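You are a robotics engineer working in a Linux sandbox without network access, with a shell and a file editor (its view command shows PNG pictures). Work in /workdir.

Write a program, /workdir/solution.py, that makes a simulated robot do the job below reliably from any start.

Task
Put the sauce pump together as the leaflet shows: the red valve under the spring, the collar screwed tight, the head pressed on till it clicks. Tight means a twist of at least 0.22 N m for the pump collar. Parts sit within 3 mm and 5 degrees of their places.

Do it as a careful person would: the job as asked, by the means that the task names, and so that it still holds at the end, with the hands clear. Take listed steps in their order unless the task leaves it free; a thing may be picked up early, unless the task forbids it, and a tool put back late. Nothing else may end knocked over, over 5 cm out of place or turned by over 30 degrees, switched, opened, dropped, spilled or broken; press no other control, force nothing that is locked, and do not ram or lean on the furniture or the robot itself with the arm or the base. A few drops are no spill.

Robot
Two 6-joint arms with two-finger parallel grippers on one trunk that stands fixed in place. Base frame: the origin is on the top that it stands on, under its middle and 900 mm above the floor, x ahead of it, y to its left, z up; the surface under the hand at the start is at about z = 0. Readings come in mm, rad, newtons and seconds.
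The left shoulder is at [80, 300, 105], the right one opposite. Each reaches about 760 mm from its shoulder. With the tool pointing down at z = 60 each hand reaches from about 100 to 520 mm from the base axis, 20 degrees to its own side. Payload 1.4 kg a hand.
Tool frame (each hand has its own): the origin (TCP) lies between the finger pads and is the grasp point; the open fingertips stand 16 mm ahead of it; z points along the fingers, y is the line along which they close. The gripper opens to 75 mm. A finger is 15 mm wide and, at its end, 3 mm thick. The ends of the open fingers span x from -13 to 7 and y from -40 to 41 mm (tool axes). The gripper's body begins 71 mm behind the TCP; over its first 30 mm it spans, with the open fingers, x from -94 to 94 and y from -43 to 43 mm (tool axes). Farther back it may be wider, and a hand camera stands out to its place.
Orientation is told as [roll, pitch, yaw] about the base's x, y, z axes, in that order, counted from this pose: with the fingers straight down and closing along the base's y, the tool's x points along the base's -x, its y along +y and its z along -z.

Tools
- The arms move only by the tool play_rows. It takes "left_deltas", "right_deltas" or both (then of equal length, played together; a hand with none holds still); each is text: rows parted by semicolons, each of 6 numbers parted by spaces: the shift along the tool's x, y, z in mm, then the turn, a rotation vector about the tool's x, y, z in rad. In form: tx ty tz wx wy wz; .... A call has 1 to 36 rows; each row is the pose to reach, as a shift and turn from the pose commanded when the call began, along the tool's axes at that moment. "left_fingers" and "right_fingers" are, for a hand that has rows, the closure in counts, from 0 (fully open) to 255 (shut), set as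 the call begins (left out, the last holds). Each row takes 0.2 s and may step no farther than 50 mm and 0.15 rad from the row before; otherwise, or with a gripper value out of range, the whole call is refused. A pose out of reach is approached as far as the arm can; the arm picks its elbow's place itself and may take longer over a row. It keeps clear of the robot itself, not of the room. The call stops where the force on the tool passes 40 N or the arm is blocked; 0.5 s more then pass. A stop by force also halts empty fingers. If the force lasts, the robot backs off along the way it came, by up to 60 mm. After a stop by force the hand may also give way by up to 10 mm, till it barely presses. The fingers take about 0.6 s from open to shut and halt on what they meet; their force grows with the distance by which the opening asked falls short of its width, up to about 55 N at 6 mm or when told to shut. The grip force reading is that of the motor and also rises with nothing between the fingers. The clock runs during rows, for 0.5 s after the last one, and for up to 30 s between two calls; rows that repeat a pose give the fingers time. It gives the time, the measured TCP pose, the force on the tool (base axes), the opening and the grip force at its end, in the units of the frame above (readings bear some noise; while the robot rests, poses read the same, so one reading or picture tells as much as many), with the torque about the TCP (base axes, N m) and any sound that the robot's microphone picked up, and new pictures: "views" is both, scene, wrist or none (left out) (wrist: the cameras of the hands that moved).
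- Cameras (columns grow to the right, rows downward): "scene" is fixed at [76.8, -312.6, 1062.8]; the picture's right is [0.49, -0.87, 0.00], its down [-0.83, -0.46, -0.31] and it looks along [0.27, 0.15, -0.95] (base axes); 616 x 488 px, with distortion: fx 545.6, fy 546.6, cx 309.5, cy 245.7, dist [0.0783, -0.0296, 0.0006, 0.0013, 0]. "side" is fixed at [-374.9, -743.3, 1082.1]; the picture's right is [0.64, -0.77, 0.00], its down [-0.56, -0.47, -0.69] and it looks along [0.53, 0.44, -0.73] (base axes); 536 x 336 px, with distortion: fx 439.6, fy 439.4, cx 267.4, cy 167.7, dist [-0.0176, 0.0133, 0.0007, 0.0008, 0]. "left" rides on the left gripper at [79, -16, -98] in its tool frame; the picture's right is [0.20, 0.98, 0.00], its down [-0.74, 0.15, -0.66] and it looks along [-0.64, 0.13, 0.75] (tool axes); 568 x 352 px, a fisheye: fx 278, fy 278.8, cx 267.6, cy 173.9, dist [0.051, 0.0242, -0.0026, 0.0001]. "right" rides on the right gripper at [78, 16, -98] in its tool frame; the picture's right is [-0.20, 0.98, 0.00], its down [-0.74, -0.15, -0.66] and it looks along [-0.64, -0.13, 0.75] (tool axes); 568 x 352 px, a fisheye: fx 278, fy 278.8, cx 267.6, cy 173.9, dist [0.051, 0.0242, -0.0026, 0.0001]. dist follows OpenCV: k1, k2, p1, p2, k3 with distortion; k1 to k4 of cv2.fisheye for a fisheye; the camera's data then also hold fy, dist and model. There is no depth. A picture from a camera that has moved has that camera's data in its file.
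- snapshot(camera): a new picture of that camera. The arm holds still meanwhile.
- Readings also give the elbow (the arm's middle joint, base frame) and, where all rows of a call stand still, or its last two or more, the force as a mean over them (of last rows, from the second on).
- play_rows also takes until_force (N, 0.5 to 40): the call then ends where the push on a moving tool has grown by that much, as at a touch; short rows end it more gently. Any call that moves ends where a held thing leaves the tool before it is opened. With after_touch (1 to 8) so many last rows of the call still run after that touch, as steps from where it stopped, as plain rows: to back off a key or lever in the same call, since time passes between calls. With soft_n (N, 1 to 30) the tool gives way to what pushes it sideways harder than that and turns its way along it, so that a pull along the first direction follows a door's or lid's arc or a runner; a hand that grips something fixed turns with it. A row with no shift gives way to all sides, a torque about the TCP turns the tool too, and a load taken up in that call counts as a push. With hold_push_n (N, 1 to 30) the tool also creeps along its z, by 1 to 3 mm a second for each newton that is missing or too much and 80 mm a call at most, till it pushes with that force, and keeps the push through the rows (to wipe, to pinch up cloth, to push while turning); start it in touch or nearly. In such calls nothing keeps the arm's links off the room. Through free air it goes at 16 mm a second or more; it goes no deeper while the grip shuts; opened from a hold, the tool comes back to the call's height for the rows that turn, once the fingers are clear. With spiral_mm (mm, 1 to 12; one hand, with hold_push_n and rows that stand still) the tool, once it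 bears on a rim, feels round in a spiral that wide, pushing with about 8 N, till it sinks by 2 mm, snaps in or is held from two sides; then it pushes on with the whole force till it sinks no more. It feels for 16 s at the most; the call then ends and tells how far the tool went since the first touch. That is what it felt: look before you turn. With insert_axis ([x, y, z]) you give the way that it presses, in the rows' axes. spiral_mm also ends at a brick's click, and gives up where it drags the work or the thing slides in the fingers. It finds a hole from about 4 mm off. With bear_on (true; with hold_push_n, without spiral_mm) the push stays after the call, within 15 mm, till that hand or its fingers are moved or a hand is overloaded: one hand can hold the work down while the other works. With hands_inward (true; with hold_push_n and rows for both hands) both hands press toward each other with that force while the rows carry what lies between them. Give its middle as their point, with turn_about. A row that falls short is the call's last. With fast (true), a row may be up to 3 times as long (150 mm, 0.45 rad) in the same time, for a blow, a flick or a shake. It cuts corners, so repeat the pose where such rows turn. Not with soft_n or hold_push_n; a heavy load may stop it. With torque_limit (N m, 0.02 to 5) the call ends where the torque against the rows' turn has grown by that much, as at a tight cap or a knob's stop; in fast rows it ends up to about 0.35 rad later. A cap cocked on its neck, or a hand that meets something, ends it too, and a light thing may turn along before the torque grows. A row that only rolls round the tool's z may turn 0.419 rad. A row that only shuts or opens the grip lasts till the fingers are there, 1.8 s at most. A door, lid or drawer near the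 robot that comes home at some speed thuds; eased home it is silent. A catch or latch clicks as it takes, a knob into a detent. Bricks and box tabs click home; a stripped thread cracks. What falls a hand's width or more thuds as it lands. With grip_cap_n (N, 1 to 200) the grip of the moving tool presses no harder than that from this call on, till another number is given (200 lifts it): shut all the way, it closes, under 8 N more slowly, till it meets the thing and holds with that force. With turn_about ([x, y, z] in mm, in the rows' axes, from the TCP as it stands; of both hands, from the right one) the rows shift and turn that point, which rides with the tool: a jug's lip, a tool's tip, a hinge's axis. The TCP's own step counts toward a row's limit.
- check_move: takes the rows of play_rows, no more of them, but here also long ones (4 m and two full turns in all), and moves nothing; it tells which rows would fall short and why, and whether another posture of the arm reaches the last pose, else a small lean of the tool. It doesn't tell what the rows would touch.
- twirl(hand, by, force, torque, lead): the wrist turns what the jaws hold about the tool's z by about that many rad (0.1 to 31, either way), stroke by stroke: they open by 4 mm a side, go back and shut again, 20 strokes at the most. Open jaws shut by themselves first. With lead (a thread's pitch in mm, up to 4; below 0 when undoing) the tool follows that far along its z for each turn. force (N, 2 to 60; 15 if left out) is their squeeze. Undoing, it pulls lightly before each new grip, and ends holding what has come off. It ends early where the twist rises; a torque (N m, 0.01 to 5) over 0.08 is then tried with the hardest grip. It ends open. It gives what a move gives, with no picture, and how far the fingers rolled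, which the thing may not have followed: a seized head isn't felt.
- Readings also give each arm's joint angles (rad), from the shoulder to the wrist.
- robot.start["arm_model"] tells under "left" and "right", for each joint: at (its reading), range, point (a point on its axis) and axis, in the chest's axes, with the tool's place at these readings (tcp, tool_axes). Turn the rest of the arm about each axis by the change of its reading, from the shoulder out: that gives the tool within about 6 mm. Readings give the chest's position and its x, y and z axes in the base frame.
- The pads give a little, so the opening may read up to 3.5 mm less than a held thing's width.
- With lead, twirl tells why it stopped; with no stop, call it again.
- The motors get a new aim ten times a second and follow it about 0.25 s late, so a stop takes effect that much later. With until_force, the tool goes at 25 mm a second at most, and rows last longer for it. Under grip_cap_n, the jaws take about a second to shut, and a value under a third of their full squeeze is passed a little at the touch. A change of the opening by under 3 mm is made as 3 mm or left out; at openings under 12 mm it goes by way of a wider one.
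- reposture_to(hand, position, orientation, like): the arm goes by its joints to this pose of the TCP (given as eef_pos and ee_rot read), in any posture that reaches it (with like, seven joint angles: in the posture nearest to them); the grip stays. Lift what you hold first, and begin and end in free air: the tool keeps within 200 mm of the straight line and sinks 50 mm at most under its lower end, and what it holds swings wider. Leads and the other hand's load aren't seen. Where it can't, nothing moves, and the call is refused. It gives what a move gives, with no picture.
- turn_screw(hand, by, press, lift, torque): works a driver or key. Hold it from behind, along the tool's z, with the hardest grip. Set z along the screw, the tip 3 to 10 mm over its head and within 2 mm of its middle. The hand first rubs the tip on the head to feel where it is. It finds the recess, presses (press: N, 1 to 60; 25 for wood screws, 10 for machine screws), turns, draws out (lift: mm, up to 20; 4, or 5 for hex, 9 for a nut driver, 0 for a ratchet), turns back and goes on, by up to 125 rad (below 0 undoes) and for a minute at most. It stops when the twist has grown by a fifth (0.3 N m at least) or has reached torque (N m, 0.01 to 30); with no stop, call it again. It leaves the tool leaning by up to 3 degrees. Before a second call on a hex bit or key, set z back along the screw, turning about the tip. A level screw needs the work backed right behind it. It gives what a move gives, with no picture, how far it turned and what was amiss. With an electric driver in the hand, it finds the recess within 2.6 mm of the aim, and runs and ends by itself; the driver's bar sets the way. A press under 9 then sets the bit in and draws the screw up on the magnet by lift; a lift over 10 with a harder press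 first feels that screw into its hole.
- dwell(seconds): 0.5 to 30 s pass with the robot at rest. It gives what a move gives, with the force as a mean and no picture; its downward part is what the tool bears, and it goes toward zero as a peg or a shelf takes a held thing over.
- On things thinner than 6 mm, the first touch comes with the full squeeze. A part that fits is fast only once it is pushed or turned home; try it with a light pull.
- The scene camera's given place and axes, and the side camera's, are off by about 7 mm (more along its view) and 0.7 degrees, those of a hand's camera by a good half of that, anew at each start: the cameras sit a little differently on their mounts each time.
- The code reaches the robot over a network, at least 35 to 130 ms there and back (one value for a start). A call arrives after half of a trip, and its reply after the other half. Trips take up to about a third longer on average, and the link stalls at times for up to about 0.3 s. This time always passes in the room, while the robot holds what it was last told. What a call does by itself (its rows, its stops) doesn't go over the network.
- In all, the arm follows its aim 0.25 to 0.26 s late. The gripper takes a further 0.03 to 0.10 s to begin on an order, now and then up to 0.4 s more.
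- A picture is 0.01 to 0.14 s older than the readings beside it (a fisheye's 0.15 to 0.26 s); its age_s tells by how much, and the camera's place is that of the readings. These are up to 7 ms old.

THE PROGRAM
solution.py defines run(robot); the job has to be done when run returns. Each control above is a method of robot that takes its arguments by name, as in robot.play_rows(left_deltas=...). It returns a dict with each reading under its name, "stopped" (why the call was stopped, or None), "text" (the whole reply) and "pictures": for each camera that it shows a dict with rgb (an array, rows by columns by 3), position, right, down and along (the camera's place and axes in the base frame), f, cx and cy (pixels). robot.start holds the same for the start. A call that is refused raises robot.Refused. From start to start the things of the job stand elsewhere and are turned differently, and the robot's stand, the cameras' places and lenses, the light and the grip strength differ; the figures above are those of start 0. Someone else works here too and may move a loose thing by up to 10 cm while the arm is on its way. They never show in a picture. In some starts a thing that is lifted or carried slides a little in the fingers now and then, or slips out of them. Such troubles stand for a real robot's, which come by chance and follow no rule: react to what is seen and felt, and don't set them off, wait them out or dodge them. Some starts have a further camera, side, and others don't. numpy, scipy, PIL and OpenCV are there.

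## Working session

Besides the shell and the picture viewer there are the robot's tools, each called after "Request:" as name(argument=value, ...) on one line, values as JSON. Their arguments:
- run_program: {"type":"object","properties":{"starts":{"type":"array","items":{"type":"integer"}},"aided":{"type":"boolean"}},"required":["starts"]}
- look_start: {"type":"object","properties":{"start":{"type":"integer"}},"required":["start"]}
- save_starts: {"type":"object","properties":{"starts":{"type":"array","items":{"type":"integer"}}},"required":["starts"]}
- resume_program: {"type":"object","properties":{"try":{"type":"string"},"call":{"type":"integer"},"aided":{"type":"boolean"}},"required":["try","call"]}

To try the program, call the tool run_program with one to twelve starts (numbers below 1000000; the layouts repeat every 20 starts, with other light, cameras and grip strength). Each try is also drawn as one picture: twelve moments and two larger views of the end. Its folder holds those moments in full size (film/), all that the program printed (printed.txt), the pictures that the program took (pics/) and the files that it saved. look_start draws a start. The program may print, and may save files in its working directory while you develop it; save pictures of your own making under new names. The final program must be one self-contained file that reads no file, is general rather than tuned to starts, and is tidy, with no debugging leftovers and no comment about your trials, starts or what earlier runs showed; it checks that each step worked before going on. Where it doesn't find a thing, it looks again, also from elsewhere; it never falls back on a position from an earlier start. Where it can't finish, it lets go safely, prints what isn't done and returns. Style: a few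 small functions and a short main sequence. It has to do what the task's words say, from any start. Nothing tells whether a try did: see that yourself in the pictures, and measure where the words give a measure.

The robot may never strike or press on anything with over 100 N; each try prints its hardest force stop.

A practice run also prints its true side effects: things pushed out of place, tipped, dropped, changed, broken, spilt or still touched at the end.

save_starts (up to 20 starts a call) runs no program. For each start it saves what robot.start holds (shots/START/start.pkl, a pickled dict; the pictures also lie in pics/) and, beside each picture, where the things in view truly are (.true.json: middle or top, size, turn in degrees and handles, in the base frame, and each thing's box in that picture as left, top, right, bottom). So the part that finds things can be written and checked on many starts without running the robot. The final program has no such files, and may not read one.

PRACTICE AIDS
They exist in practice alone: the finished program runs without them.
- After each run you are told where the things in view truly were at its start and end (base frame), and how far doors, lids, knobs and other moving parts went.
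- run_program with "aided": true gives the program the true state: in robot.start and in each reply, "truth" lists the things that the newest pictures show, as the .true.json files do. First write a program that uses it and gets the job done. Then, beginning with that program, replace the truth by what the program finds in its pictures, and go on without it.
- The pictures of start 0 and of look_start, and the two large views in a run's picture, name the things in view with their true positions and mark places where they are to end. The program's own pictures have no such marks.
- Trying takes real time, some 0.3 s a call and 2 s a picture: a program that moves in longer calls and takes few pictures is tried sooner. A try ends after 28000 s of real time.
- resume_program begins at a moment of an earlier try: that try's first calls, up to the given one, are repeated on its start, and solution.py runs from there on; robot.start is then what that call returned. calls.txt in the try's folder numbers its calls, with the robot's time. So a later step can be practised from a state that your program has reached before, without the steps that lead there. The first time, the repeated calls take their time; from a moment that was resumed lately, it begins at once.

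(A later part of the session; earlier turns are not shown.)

```bash
cd /workdir; ls; wc -l src/*.py; cat src/a_core.py
```

```text
__pycache__
dev.py
ed.py
exp.py
fit0.py
free.pkl
lib0.py
mont.py
old
p1.py
pics
plot.py
runs
shots
solution.py
src
start0
t_a.py
t_c.py
t_cal.py
t_cal2.py
t_coil.py
t_col.py
t_col2.py
t_col3.py
t_cr.py
t_d.py
t_diag.py
t_diag2.py
t_dim.py
t_e.py
t_f.py
t_fix.py
t_fix2.py
t_fix3.py
t_free.py
t_j.py
t_k.py
t_l.py
t_lab.py
t_lab2.py
t_m.py
t_p.py
t_plan.py
t_prof.py
t_q.py
t_r.py
t_reg.py
t_s.py
t_show.py
t_v.py
tbl.py
tbl.txt
v
  429 src/a_core.py
  243 src/b_shapes.py
  250 src/c_see.py
  117 src/d_calib.py
  182 src/e_plan.py
  182 src/f_job.py
  333 src/g_work.py
 1736 total
"""Puts the sauce pump together: lid, barrel, valve, spring, plunger, collar, two rings and the head.

Lengths are in mm and angles in rad. A pose is a 4x4 matrix in the base frame; most helpers also take stacks of them.
"""
import itertools
from dataclasses import dataclass, field, replace
from functools import cache, cached_property

import cv2
import numpy as np
from numpy.linalg import inv, norm
from scipy.spatial import ConvexHull
from scipy.spatial.transform import Rotation

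X, Y, Z = np.eye(3)
DEG = np.pi / 180


class Trouble(Exception):
    """A step did not work out."""


# ---------------------------------------------------------------- geometry

def shift(vector):
    vector = np.asarray(vector, float)
    pose = np.tile(np.eye(4), vector.shape[:-1] + (1, 1))
    pose[..., :3, 3] = vector
    return pose


def turn(axis, angle):
    vector = np.asarray(angle, float)[..., None] * axis
    pose = shift(0 * vector)
    pose[..., :3, :3] = Rotation.from_rotvec(vector.reshape(-1, 3)).as_matrix().reshape(vector.shape + (3,))
    return pose


def from_row(row):
    """The pose for a shift and a rotation vector."""
    return shift(row[..., :3]) @ turn(row[..., 3:], 1.0)


def to_row(pose):
    return np.concatenate([pose[..., :3, 3], Rotation.from_matrix(pose[..., :3, :3]).as_rotvec()], -1)


def place(pose):
    return pose[..., :3, 3]


def yaw(pose):
    return np.arctan2(pose[..., 1, 0], pose[..., 0, 0])


def tilt(pose):
    return np.arccos(np.clip(pose[..., 2, 2], -1, 1))


def apply(pose, points):
    return points @ np.swapaxes(pose[..., :3, :3], -1, -2) + pose[..., None, :3, 3]


def unit(vector):
    return vector / np.maximum(norm(vector, axis=-1, keepdims=True), 1e-9)


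def wrap(angle, period=2 * np.pi):
    return (angle + period / 2) % period - period / 2


def grid(*values):
    return [mesh.ravel() for mesh in np.meshgrid(*values, indexing="ij")]


def robust_step(residuals, x, rounds=8):
    """Improves x, whose prior is the unit normal, by one linearisation; residuals well over 0.5 count as outliers."""
    here = residuals(x)
    slopes = np.transpose([(residuals(x + 1e-3 * axis) - here) / 1e-3 for axis in np.eye(len(x))])
    step = 0 * x
    for _ in range(rounds):
        weighted = slopes.T * (1 / (1 + ((here + slopes @ step) / 0.5) ** 2))
        step = -np.linalg.solve(weighted @ slopes + np.eye(len(x)), weighted @ here + x)
    return x + step


def tool_pose(position, heading, lean, roll=0.0):
    """The fingers point down, swung by lean towards the compass direction heading."""
    return shift(position) @ turn(Z, heading) @ turn(Y, np.pi - lean) @ turn(Z, roll)


# ---------------------------------------------------------------- kinematics

SIDES = {"left": 1, "right": -1}
LOWEST = np.array([-2.58, -1.535, 0.035, -1.535, 0.035, -2.059])
HIGHEST = np.array([2.58, 2.059, 3.054, 1.535, 3.106, 2.059])
BACKLASH = np.array([0.04, 0.03, 0, 0.1, 0.18, 0.18]) * DEG  # how far a joint trails its reading
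STICTION = np.array([0.08, 0.2, 0.12, 0.56, 0.53, 0.55]) * DEG  # how far the reading trails the command
COMPLIANCE = np.array([0.2, 0.18, 0.14, 2.1, 2.1, 2.1]) * DEG / 1000  # how far a joint yields to each N mm
UPPER_ARM, FOREARM, WRIST, HAND = np.array([[0, 0, 264], [-60, 0, 245], [0, 0, 73.7], [44, 0, 166.5]])


def links(side, joints):
    """Frames of shoulder, elbow, forearm's end, wrist and tool; side is 1 for the left arm and -1 for the right."""
    q = np.moveaxis(joints, -1, 0)
    shoulder = shift([60, 300 * side, 105]) @ turn(Z, -side * q[0]) @ shift(20 * X) @ turn(Y, q[1])
    elbow = shoulder @ shift(UPPER_ARM) @ turn(Y, q[2])
    forearm = elbow @ shift(FOREARM) @ turn(Y, q[3])
    wrist = forearm @ shift(WRIST) @ turn(X, side * (np.pi / 2 - q[4]))
    return shoulder, elbow, forearm, wrist, wrist @ turn(Z, -side * q[5]) @ shift(HAND)


def solve_joints(side, tool):
    """Inverse kinematics; NaN where the arm is too short."""
    wrist = place(tool @ shift(-HAND)) - [60, 300 * side, 105]
    heading = np.arctan2(wrist[..., 1], wrist[..., 0])
    axes = turn(Z, -heading) @ tool
    pitch = np.arctan2(axes[..., 0, 2], axes[..., 2, 2]) % (2 * np.pi)
    out = norm(wrist[..., :2], axis=-1) - 20 - WRIST[2] * np.sin(pitch)
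    up = wrist[..., 2] - WRIST[2] * np.cos(pitch)
    a, b, crank = norm(UPPER_ARM), norm(FOREARM), np.arctan2(FOREARM[0], FOREARM[2])
    cosine = (out ** 2 + up ** 2 - a * a - b * b) / (2 * a * b)
    bend = np.arccos(np.where(abs(cosine) <= 1, cosine, np.nan))
    shoulder = np.arctan2(out, up) - np.arctan2(b * np.sin(bend), a + b * cosine)
    return np.stack([-side * heading, shoulder, bend - crank, pitch - shoulder - bend + crank,
                     np.pi / 2 + side * np.arcsin(np.clip(axes[..., 1, 2], -1, 1)),
                     -side * np.arctan2(axes[..., 1, 0], axes[..., 1, 1])], -1)


# ---------------------------------------------------------------- cameras

def camera_pose(picture):
    pose = shift(picture["position"])
    pose[:3, :3] = Rotation.from_matrix(np.transpose([picture[key] for key in ("right", "down", "along")])).as_matrix()
    return pose


@dataclass(eq=False)
class View:
    """A picture with its camera's pose and with the joints, tool poses and openings of both arms at that moment."""
    camera: str
    picture: dict
    pose: np.ndarray
    joints: dict
    hands: dict
    balance: np.ndarray  # the gains that take the camera's colour cast away
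    maps: dict = field(default_factory=dict)

    @cached_property
    def linear(self):
        return (self.picture["rgb"].astype(np.float32) / 255) ** 1.5

    def project(self, points, pose=None):
        pose = self.pose if pose is None else pose
        x, y, z = np.moveaxis((points - place(pose)) @ pose[:3, :3], -1, 0)
        lens = self.picture
        if lens["model"] == "fisheye":
            radius = np.hypot(x, y) + 1e-9
            angle = np.minimum(np.arctan2(radius, z), 1.6)
            scale = angle * np.polyval([*lens["dist"][3::-1], 1], angle ** 2) / radius
            u, v = x * scale, y * scale
        else:
            k1, k2, p1, p2, k3 = lens["dist"]
            x, y = x / np.maximum(z, 1), y / np.maximum(z, 1)
            square = np.minimum(x * x + y * y, 1.5)
            scale = np.polyval([k3, k2, k1, 1], square)
            u = x * scale + 2 * p1 * x * y + p2 * (square + 2 * x * x)
            v = y * scale + 2 * p2 * x * y + p1 * (square + 2 * y * y)
        return np.stack([lens["f"] * u + lens["cx"], lens["fy"] * v + lens["cy"]], -1)

    def moved(self, move):
        """The same picture, with its camera and that camera's hand taken to lie elsewhere."""
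        hands = {name: (move @ tool if name == self.camera else tool, opening) for name, (tool, opening) in self.hands.items()}
        return replace(self, pose=move @ self.pose, hands=hands)

    def rays(self, pixels):
        """Unit directions in the camera's frame."""
        lens = self.picture
        matrix = np.array([[lens["f"], 0, lens["cx"]], [0, lens["fy"], lens["cy"]], [0, 0, 1]])
        undistort = cv2.fisheye.undistortPoints if lens["model"] == "fisheye" else cv2.undistortPoints
        flat = undistort(np.array(pixels, float).reshape(-1, 1, 2), matrix, np.array(lens["dist"], float))[:, 0]
        return unit(np.c_[flat, np.ones(len(flat))])


def sample(image, pixels):
    """Interpolated values; NaN outside the picture."""
    flat = np.ascontiguousarray(pixels, np.float32).reshape(-1, 2)
    rows = np.resize(flat, (len(flat) // 512 + 1, 512, 2))
    values = cv2.remap(image, rows, None, cv2.INTER_LINEAR, borderValue=[np.nan] * 4)
    return values.reshape(-1, *image.shape[2:])[:len(flat)].reshape(pixels.shape[:-1] + image.shape[2:])


def pixels_across(view, points, outwards, along, pose=None):
    """Pixels of edge points, and the edge's unit normals in the picture on the side that outwards points to."""
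    pixels, out, ahead = (view.project(points + 0.2 * step, pose) for step in (0, outwards, along))
    normals = unit(ahead - pixels)[..., ::-1] * [1, -1]
    return pixels, normals * np.where(((out - pixels) * normals).sum(-1, keepdims=True) < 0, -1, 1)


def strongest_step(strength, offsets, spread):
    """For each row of edge strengths: the offset of the best peak near zero, and that peak's height."""
    strength = np.nan_to_num(strength)
    before, here, after = strength[:, :-2], strength[:, 1:-1], strength[:, 2:]
    peaks = np.where((here >= before) & (here > after) & (before != 0) & (after != 0), np.maximum(here, 0), 0)
    best = np.arange(len(peaks)), (np.sqrt(peaks) * np.exp(-0.5 * (offsets[1:-1] / spread) ** 2)).argmax(1)
    bulge = np.minimum(before[best] - 2 * here[best] + after[best], -1e-9)
    fraction = np.clip(0.5 * (before[best] - after[best]) / bulge, -0.5, 0.5)
    return offsets[1:-1][best[1]] + fraction * (offsets[1] - offsets[0]), peaks[best]


# ---------------------------------------------------------------- arms

class ArmModel:
    """How an arm and its camera truly lie at given readings.

    The error holds 6 joint offsets, 6 numbers for the camera's mount, the shoulder's sag and a shift of the base."""

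    def __init__(self, side, mount, error):
        self.side, self.mount, self.error = side, mount @ from_row(error[6:12]), error
        home = solve_joints(side, tool_pose([400, 297 * side, 130], 0, 0))
        wrong, right = place(links(side, np.array([home + self.offsets(home), home]))[-1])
        self.base = shift(error[13:] + right - wrong)

    def offsets(self, joints):
        return self.error[:6] + (self.error[12] + 0.002) * (np.sin(joints[..., 1:2]) - 0.3) * np.eye(6)[1]

    def links(self, joints):
        return [self.base @ link for link in links(self.side, joints + self.offsets(joints))]

    def tool(self, joints):
        return self.links(joints)[-1]

    def solve(self, tool):
        joints = solve_joints(self.side, inv(self.base) @ tool)
        return joints - self.offsets(joints - self.error[:6])


def room(joints):
    """How far these joints are from the nearest limit."""
    return np.nan_to_num(np.minimum(joints - LOWEST, HIGHEST - joints).min(-1), nan=-9)


class Arm:
    """One arm: its readings, and moves to true poses."""

    def __init__(self, rig, name, side):
        self.rig, self.name, self.side = rig, name, side
        self.read_joints = solve_joints(side, self.read_pose())
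        self.slack, self.lead, self.asked = np.zeros((3, 6))
        self.drawn_mount = inv(self.read_pose()) @ camera_pose(rig.robot.start["pictures"][name])
        self.model = ArmModel(side, self.drawn_mount, np.zeros(16))
        self.load = self.hold = self.source = None  # the part in the fingers, its pose in the tool's frame, where it was
        self.lag = 0.0  # how far the command lies below the tool while that bears on something

    def reading(self, key):
        return np.array(self.rig.reply[f"{self.name}_{key}"])

    def read_pose(self):
        roll, pitch, heading = self.reading("ee_rot")
        return shift(self.reading("eef_pos")) @ turn(Z, heading) @ turn(Y, pitch) @ turn(X, roll) @ turn(Y, np.pi)

    def update(self):
        moved = solve_joints(self.side, self.read_pose()) - self.read_joints
        self.slack = np.clip(self.slack + moved, -BACKLASH, BACKLASH)
        self.lead = np.clip(self.lead + self.asked, -STICTION, STICTION) * (not self.rig.reply["stopped"])
        self.read_joints, self.asked = self.read_joints + moved, np.zeros(6)
        if self.load:
            self.load.pose = self.pose() @ self.hold

    def joints(self):
        return self.read_joints - self.slack

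    def pose(self):
        return self.model.tool(self.joints())

    def opening(self):
        return float(self.reading("opening"))

    def rows(self, path, gain):
        """Text rows that lead through these joints, allowing for backlash and stiction."""
        most, extra = BACKLASH + STICTION, self.slack + self.lead
        commands = [self.joints() + extra]
        for step, joints in zip(np.diff([self.joints(), *path], axis=0), path):
            extra = np.clip(extra + gain * step, -most, most)
            commands.append(joints + extra)
        self.asked, tools = commands[-1] - commands[0], links(self.side, np.array(commands))[-1]
        return ";".join(" ".join(f"{value:.4f}" for value in row) for row in to_row(inv(tools[0]) @ tools[1:]))

    def play(self, path, opening=None, gain=6, **options):
        options[self.name + "_deltas"] = self.rows(np.asarray(path), gain)
        if opening is not None:
            options[self.name + "_fingers"] = int(round(255 * (1 - opening / 75)))
        reply, self.lag = self.rig.call("play_rows", **options), 0.0
        if self.load and self.opening() < 4:
            lost, self.load = self.load, None
            raise Trouble(f"the {lost.name} slipped out of the fingers")
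        return reply

    def between(self, start, end, step=35.0):
        """Evenly spaced joints after start, up to end, close enough to be rows."""
        tools = links(self.side, np.linspace(start, end, 9))[-1]
        moves = to_row(inv(tools[:-1]) @ tools[1:])
        count = 8 * max(norm(moves[:, :3], axis=1).max() / step, norm(moves[:, 3:], axis=1).max() / 0.1)
        return np.linspace(start, end, int(count) + 2)[1:]

    def swing(self, *waypoints, **options):
        """Goes through these joints."""
        corners = [self.joints(), *waypoints]
        path = np.vstack([self.between(a, b) for a, b in zip(corners, corners[1:])] + 2 * [corners[-1]])
        for begin in range(0, len(path), 36):
            reply = self.play(path[begin:begin + 36], **options)
            if reply["stopped"]:
                raise Trouble(f"the {self.name} arm was stopped on its way: {reply['stopped']}")

    def line(self, goal, step=15.0):
        """Joints along the straight way to a tool pose."""
        start = self.pose()
        move = to_row(inv(start) @ goal)
        count = min(34, int(max(norm(move[:3]) / step, norm(move[3:]) / 0.08)) + 1)
        path = self.model.solve(start @ from_row(np.linspace(0, 1, count + 1)[1:, None] * move))
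        if np.isnan(path).any():
            raise Trouble(f"a place is out of the {self.name} arm's reach")
        return path

    def slide(self, goal, step=15.0, **options):
        path = self.line(goal, step)
        return self.play([*path, path[-1], path[-1]], **options)

    def at(self, point):
        return place(self.pose() @ shift(point))

    def slopes(self, point):
        """How a point of the tool's frame moves with each joint."""
        points = place(self.model.tool(self.joints() + 1e-4 * np.eye(7, 6, -1)) @ shift(point))
        return (points[1:] - points[0]) / 1e-4

    def nudge(self, point, moves, gain=6):
        """Takes a point of the tool's frame through these small shifts by shoulder and elbow; the wrist would stick."""
        steps, aim = np.asarray(moves) @ inv(self.slopes(point)[:3]), self.at(point) + moves[-1] - self.lag * self.rig.up
        self.play(self.joints() + np.pad(steps, ((0, 0), (0, 3))), gain=gain, soft_n=30)
        self.lag = max((self.at(point) - aim) @ self.rig.up, 0)

    def settle(self, goal, point, within=0.6, step=15.0):
        """Goes straight to a tool pose, and corrects until this point of the tool's frame is in its place."""
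        target, move = place(goal @ shift(point)), to_row(inv(self.pose()) @ goal)
        if norm(target - self.at(point)) > 6 or norm(move[3:]) > 1.5 * DEG:
            self.slide(goal, step)
        for call in range(8):
            miss = target - self.at(point)
            if norm(miss * [1, 1, 0.5]) < within * (1 + call / 12):
                break
            self.nudge(point, [miss] * 2, 2 * (norm(miss) > 3))
        self.lag = 0.0

    def wiggle(self, point, radius, sink=1.5):
        """Feels about for an opening, in a widening spiral and back to its middle."""
        share = np.linspace(0, 1, 31)[1:]
        radii, angles = radius * np.minimum(1.2 * share, 6 - 6 * share), 10 * np.pi * share
        across = np.cross(self.rig.up, np.c_[radii * np.cos(angles), radii * np.sin(angles), 0 * share])
        self.nudge(point, across - np.outer(sink * share, self.rig.up))

    def push(self):
        return self.reading("ft_force") @ self.rig.up

    def lower(self, goal, point, force):
        """Goes straight down to a tool pose, pushing with about that force at the most, and then eases off.

        The soft joints are wound up just as an upright force bends them. Returns how far the point stays above its goal."""
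        def line(height):
            return self.model.solve(shift(height * up) @ goal)

        def send(height, lag, **options):
            aim = line(height - min(lag, 2)) + max(lag - 2, 0) * bend / give
            self.play([self.joints() + aim - sent] * 2, **options)
            return aim, (self.at(point) - floor) @ up

        up, floor, lag = self.rig.up, place(goal @ shift(point)), self.lag
        sent, height = self.model.solve(shift(-lag * up) @ self.pose()), (self.at(point) - floor) @ up
        for call in range(90):
            rises = self.slopes(point) @ up
            bend, give = -COMPLIANCE * rises, COMPLIANCE @ rises ** 2
            load = min(max(self.push() - 3, 0), max(lag - 1.5, 0) / give * 2)
            if height + 0.3 * load < 0.5 or lag > 2.5 and (self.push() > force or lag > 3 + 1.3 * force * give):
                break
            stride = np.clip(height / 3 - 4, 1.5 if force < 10 else 3, 8)
            lag += stride if lag > 2.5 else min(stride, max(height, 1.2))
            sent, now = send(height, lag, gain=0 if call else 6, **({"soft_n": 30} if force <= 15 else {}))
            lag, height = max(lag + now - height, 0), now
        for _ in range(5):
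            if lag < 3 and self.push() < 12:
                break
            lag = min(lag - 1.5, 1.5)
            sent, now = send(height, lag, gain=0)
            lag, height = lag + now - height, now
        self.lag = max(lag, 0)
        return height

    def grip(self, opening, **options):
        return self.play([self.joints()] * 4, opening, **options)


class Rig:
    """The robot with its newest readings."""

    def __init__(self, robot):
        self.robot, self.reply, self.up = robot, robot.start, Z  # up is the direction against which parts are pushed in
        self.arms = {name: Arm(self, name, side) for name, side in SIDES.items()}
        self.scene_error, self.balance = np.zeros(6), {camera: np.ones(3) for camera in ("scene", *SIDES)}

    def call(self, control, **options):
        try:
            self.reply = getattr(self.robot, control)(**options)
        except self.robot.Refused as refusal:
            raise Trouble(f"{control} was refused: {refusal}") from refusal
        for arm in self.arms.values():
            arm.update()
        return self.reply

    def look(self, camera):
        picture = self.robot.snapshot(camera=camera)["pictures"][camera]
        if camera in self.arms:
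            pose = self.arms[camera].pose() @ self.arms[camera].model.mount
        else:
            pose = camera_pose(picture) @ from_row(self.scene_error)
        return View(camera, picture, pose, {name: arm.joints() for name, arm in self.arms.items()},
                    {name: (arm.pose(), arm.opening()) for name, arm in self.arms.items()}, self.balance[camera])

    def other(self, arm):
        return self.arms["right" if arm.name == "left" else "left"]
```

```bash
cd /workdir; cat src/b_shapes.py
```

```text
# ---------------------------------------------------------------- shapes

class Solid:
    """The convex hull of some corners, with points spread along its edges."""

    def __init__(self, corners, colour=None):
        self.corners, self.colour = np.array(corners, float), colour
        self.centre = self.corners.mean(0)
        self.radius = norm(self.corners - self.centre, axis=1).max()
        hull = ConvexHull(self.corners)
        self.planes, normals, samples = np.unique(hull.equations.round(5), axis=0), hull.equations[:, :3], []
        for face, k in zip(*np.nonzero(hull.neighbors > np.arange(len(normals))[:, None])):
            other = hull.neighbors[face, k]
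            if normals[face] @ normals[other] < 0.9999:
                a, b = self.corners[np.delete(hull.simplices[face], k)]
                count = int(norm(b - a) / max(3, self.radius / 12)) + 1
                samples += [(a + (i + 0.5) / count * (b - a), (b - a) / count, normals[face], normals[other])
                            for i in range(count)]
        self.points, self.along, *self.faces = np.moveaxis(np.array(samples), 1, 0)

    @cached_property
    def skin(self):
        """Points spread over the surface."""
        spacing, triangles = np.clip(self.radius / 9, 4, 14), self.corners[ConvexHull(self.corners).simplices]
        shares = np.array([(a, b, 24 - a - b) for a in range(25) for b in range(25 - a)]) / 24
        points = np.vstack([self.corners, *(shares @ triangles)])
        return points[np.unique(np.round(points / spacing), axis=0, return_index=True)[1]]

    def moved(self, pose):
        return Solid(apply(pose, self.corners), self.colour)

    def distance(self, points):
        """From outside a lower bound; negative inside."""
        distance = norm(points - self.centre, axis=-1) - self.radius
        near = distance < 30
        distance[near] = (points[near] @ self.planes[:, :3].T + self.planes[:, 3]).max(-1)
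        return distance

    def hides(self, eye, points, depth=1.0):
        """Whether the line from the eye to each point, drawn out by depth, passes through the solid."""
        lines, middle = points - eye, self.centre - eye
        hidden = (lines @ middle) ** 2 > (lines ** 2).sum(-1) * (middle @ middle - self.radius ** 2)
        if hidden.any():
            slope = lines[hidden] @ self.planes[:, :3].T + 1e-12
            meet = -(eye @ self.planes[:, :3].T + self.planes[:, 3] + 0.05) / slope
            enter, leave = np.where(slope < 0, meet, 0).max(-1), np.where(slope > 0, meet, depth).min(-1)
            hidden[hidden] = np.maximum(enter, 0) < np.minimum(leave, depth)
        return hidden


def slab(width, depth, corner, low, high, colour=None):
    """An upright block with rounded corners."""
    angles = (np.arange(32) + 0.5) * np.pi / 16
    round_ = np.c_[np.cos(angles), np.sin(angles)]
    rim = np.sign(round_) * [width / 2 - corner, depth / 2 - corner] + 1.002 * corner * round_
    return Solid([(*point, z) for point in rim for z in (low, high)], colour)


def disc(width, low, high, colour=None):
    return slab(width, width, width / 2, low, high, colour)


def lathe(colour, *profile):
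    """A round solid from pairs of width and height."""
    return Solid(np.vstack([disc(width, z, z + 1).corners[::2] for width, z in profile]), colour)


def hole(width, height):
    return disc(width, height - 0.05, height + 0.05, "hole")


def box(x, y, z, colour=None):
    return Solid(list(itertools.product(x, y, z)), colour)


@dataclass(eq=False)
class Thing:
    name: str
    solids: list
    pose: np.ndarray = None
    berth: float = 1.0  # how wide a berth it is given, compared with other things

    def outline(self, eye):
        """Where each coloured solid ends as seen from the eye: its colour and, in the thing's frame, the points,
        the outward directions and the steps along the edge."""
        eye = place(inv(self.pose) @ shift(eye))
        for solid in (solid for solid in self.solids if solid.colour):
            facing = [((eye - solid.points) * normals).sum(1) > 0 for normals in solid.faces]
            rim = np.nonzero(facing[0] != facing[1])[0]
            for other in (other for other in self.solids if other is not solid):
                rim = rim[~other.hides(eye, solid.points[rim], 9 if other.colour == solid.colour else 1)]
            yield solid.colour, solid.points[rim], sum(solid.faces)[rim], solid.along[rim]

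    def hides(self, eye, points):
        eye, points = place(inv(self.pose) @ shift(eye)), apply(inv(self.pose), points)
        return np.any([solid.hides(eye, points) for solid in self.solids], axis=0)

    def distance(self, points):
        local = apply(inv(self.pose), points)
        return np.min([solid.distance(local) for solid in self.solids], axis=0)

    def at(self, pose):
        return replace(self, pose=pose)


def clearance(movers, obstacles, enough=12.0):
    """The narrowest gap, counted in berths, for each pose in the movers' stacks of poses."""
    gaps = np.full(len(movers[0].pose), enough)
    pieces = [(mover.pose, solid) for mover in movers for solid in mover.solids]
    centres = np.array([place(poses @ shift(solid.centre)) for poses, solid in pieces])
    for obstacle in obstacles:
        for (poses, solid), distance in zip(pieces, obstacle.distance(centres)):
            near = (distance - solid.radius < gaps * obstacle.berth) & (gaps > 0)
            if near.any():
                gap = obstacle.distance(apply(poses[near], solid.skin)).min(-1) / obstacle.berth
                gaps[near] = np.minimum(gaps[near], gap)
    return gaps


FINGER = np.array([(5.94, 0, 14.53), (5.94, 2.6, 14.53), (-6.11, 0, 14.53), (-6.11, 2.6, 14.53), (-18.63, 0, 0.53),
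                   (-18.63, 4, 0.53), (6.57, 6.93, -12.85), (7.23, 16.75, -38), (7.3, 0, -57), (7.3, 16.75, -57),
                   (-66, 0, -57), (-66, 9, -57)])
FINGERS = [Solid(FINGER), Solid(FINGER * [1, -1, 1])]
PALM = box((-76, 26), (-46, 46), (-82, -57))
BODY = [disc(62, -135, -80).moved(shift(-44 * X)),
        box((-20, 70), (-22, 22), (-112, -88)), box((58, 98), (-36, 36), (-122, -80)),
        box((-80, -8), (-42, 42), (-200, -130))]


def hand(tool, opening):
    fingers = [Thing("finger", [finger], tool @ shift(sign * opening / 2 * Y)) for finger, sign in zip(FINGERS, (1, -1))]
    return fingers + [Thing("palm", [PALM], tool), Thing("body", BODY, tool)]


def hands(view):
    """What of the grippers can get in a picture's way."""
    pieces = [(name, piece) for name in SIDES for piece in hand(*view.hands[name])]
    return [piece for name, piece in pieces if (name, piece.name) != (view.camera, "body")]


def limbs(arm, joints, opening):
    """The arm from the elbow on, as things."""
    _, elbow, forearm, _, tool = arm.model.links(joints)
    return hand(tool, opening) + [Thing("forearm", FOREARM_SOLIDS, elbow), Thing("wrist", WRIST_SOLIDS, forearm)]


FOREARM_SOLIDS = [box((-95, -25), (-35, 35), (-30, 245))]
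WRIST_SOLIDS = [box((-38, 38), (-42, 42), (-35, 100))]
UPPER_ARM_SOLIDS = [box((-42, 42), (-48, 48), (-40, 305))]

BOARD_TOP, BOARD_COLOUR = 12.0, np.array([100, 130, 161])
SOCKETS = [disc(width, 0, height).moved(shift([x, y, BOARD_TOP]))
           for x, y, width, height in ((75, -125, 30, 8), (75, 125, 38, 16), (75, -200, 10, 14))]
BOARD = [slab(260, 620, 14, 0, BOARD_TOP, "blue"), *SOCKETS]
PLUNGER_SOCKET = np.array([75, -125, BOARD_TOP])


def fixtures(board):
    """What stands fast: the top, the board with its sockets, the robot's feet, and room for what is behind the board."""
    leaflet = Solid([(x, y, z) for x, z in ((190, 0), (360, 270), (420, 270), (420, 0)) for y in (0, 490)])
    printer = [box((175, 260), (-150, -45), (0, 28)), box((224, 400), (-165, -25), (0, 102))]
    sealer = [box((97, 400), (-545, -345), (0, 58)), box((240, 400), (-620, -245), (0, 230))]
    behind = [leaflet, *printer, *sealer, box((15, 130), (325, 550), (0, 105)), box((110, 400), (440, 800), (0, 330))]
    feet = [disc(width, 0, height).moved(shift([x, y, 0]))
            for x, y, width, height in ((0, 0, 110, 600), (60, 300, 110, 150), (60, -300, 110, 150))]
    return [Thing("top", [box((-300, 900), (-900, 900), (-50, -1.5))], np.eye(4), 0.3),
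            Thing("board", BOARD[:1], shift(-Z) @ board.pose, 0.3), Thing("behind", behind, board.pose, 0.7),
            Thing("sockets", SOCKETS, board.pose), Thing("feet", feet, np.eye(4))]


@dataclass
class Gate:
    """Where a rim of a part has to pass a rim of one that is in place: both heights in the parts' own frames, how
    far the part has to go to be surely past it, the push that this may take, how exactly they have to be in line,
    and how far the part that went in before may still stick out there."""
    target: str
    own: float
    other: float
    depth: float
    force: float
    within: float
    blocked: float = 0.0


@dataclass(eq=False)
class Part(Thing):
    """A part of the pump; its frame lies in the middle of its underside. Heights on the pump count from the
    crock's underside, and the crock's label and the head's spout point along x."""
    grips: tuple = ()  # where it can be held: height and width, best first
    turns: int = 24  # in how many positions about its axis it is the same
    gates: tuple = ()  # the narrow places that it has to pass
    mouth: float = 0.0  # its height when just clear of the pump
    free: float = 0.0  # the height from which it can be let go
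    seat: float = 0.0  # its height when home
    spare: float = 2.0  # how much higher it may be left
    lean: float = 4.0  # by how many degrees it may be left leaning
    force: float = 8.0  # the hardest push that it is given
    reversible: bool = False
    peg: bool = False  # it goes into a hole that the fingers cannot follow it into

    @property
    def middle(self):
        return self.solids[0].centre * Z

    @property
    def length(self):
        return max(solid.corners[:, 2].max() for solid in self.solids)


BARREL_TOP = 130.0
SUNK = ("valve", "spring")  # these are only set into the barrel; the plunger takes them home


def pump_parts():
    """The parts in the leaflet's order."""
    spout = disc(7.3, 15, 60, "brown").moved(shift(16 * Z) @ turn(Y, 90 * DEG))
    nozzle = disc(7, 0, 10, "brown").moved(shift([59, 0, 16]) @ turn(Y, 150 * DEG))
    ring = dict(solids=[disc(24, 0, 12, "yellow"), hole(13, 0), hole(13, 12)], grips=((11, 24), (13, 24), (6, 24)),
                gates=(Gate("plunger", 0, 95, 20, 7, 0.7),), mouth=197, free=178, spare=3, lean=6, reversible=True)
    parts = [
        Part("crock", [slab(110, 110, 8, 1, 99, "cream"), slab(111.5, 111.5, 8, 0, 100, "pale"),
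                       slab(100, 100, 6, 100, 100.1, "hole")], turns=1),
        Part("lid", [slab(114, 114, 10, 9, 11, "white"), slab(113, 113, 10, 6, 9), slab(98, 98, 8, 0, 6),
                     disc(35.5, 11, 26, "steel"), hole(28, 26.5)],
             grips=((23, 36), (25, 36)), turns=4, gates=(Gate("crock", 0, 100, 6, 7, 0.7),), mouth=100, free=94, seat=94, lean=2),
        Part("barrel", [lathe("white", (24, 0), (28, 2), (28, 86)), disc(35, 86, 96, "white"), hole(22.4, 96)],
             grips=((95, 35), (68, 28), (50, 28), (32, 28), (14, 28)), gates=(Gate("lid", 0, 26, 14, 13, 0.7),),
             mouth=120, free=103, seat=34, force=24, peg=True),
        Part("valve", [lathe("red", (17, 0), (20.5, 1.7), (20.5, 14.3), (17, 16))], grips=((17, 21), (15, 21), (8, 21)),
             gates=(Gate("barrel", 0, 96, 7, 16, 0.7),), mouth=130, free=126, seat=40, spare=90, force=16, reversible=True, peg=True),
        Part("spring", [disc(20, 0, 46, "coil")], grips=((42, 20), (25, 20)),
             gates=(Gate("barrel", 0, 96, 10, 20, 0.7, 8),), mouth=130, free=100, seat=56, spare=48, force=22, reversible=True, peg=True),
        Part("plunger", [disc(20.5, 0, 17.5, "black"), disc(22, 7, 11.7, "white"),
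                         disc(12, 17.5, 85, "steel"), lathe("steel", (7.7, 85), (7.7, 93), (5, 95))],
             grips=((58, 12), (72, 12)), gates=(Gate("barrel", 0, 96, 10, 30, 0.7, 13),), mouth=130, free=104, seat=102, lean=12, force=33, peg=True),
        Part("collar", [disc(46, 0, 26, "black"), hole(12.8, 26), hole(36, 0)], grips=((17, 46), (21, 46), (13, 46)),
             gates=(Gate("plunger", 22, 95, 20, 7, 0.7), Gate("lid", 0, 36, 8, 7, 0.7)),
             mouth=197, free=121, seat=108),
        Part("first ring", **ring, seat=134),
        Part("second ring", **ring, seat=146),
        Part("head", [lathe("brown", (33.5, 0), (33.5, 22), (29, 25)), spout, nozzle], grips=((14, 34), (18, 34)),
             turns=1, gates=(Gate("plunger", 0, 95, 6, 8, 0.5),), mouth=197, free=187, seat=187, force=28)]
    return {part.name: part for part in parts}
```

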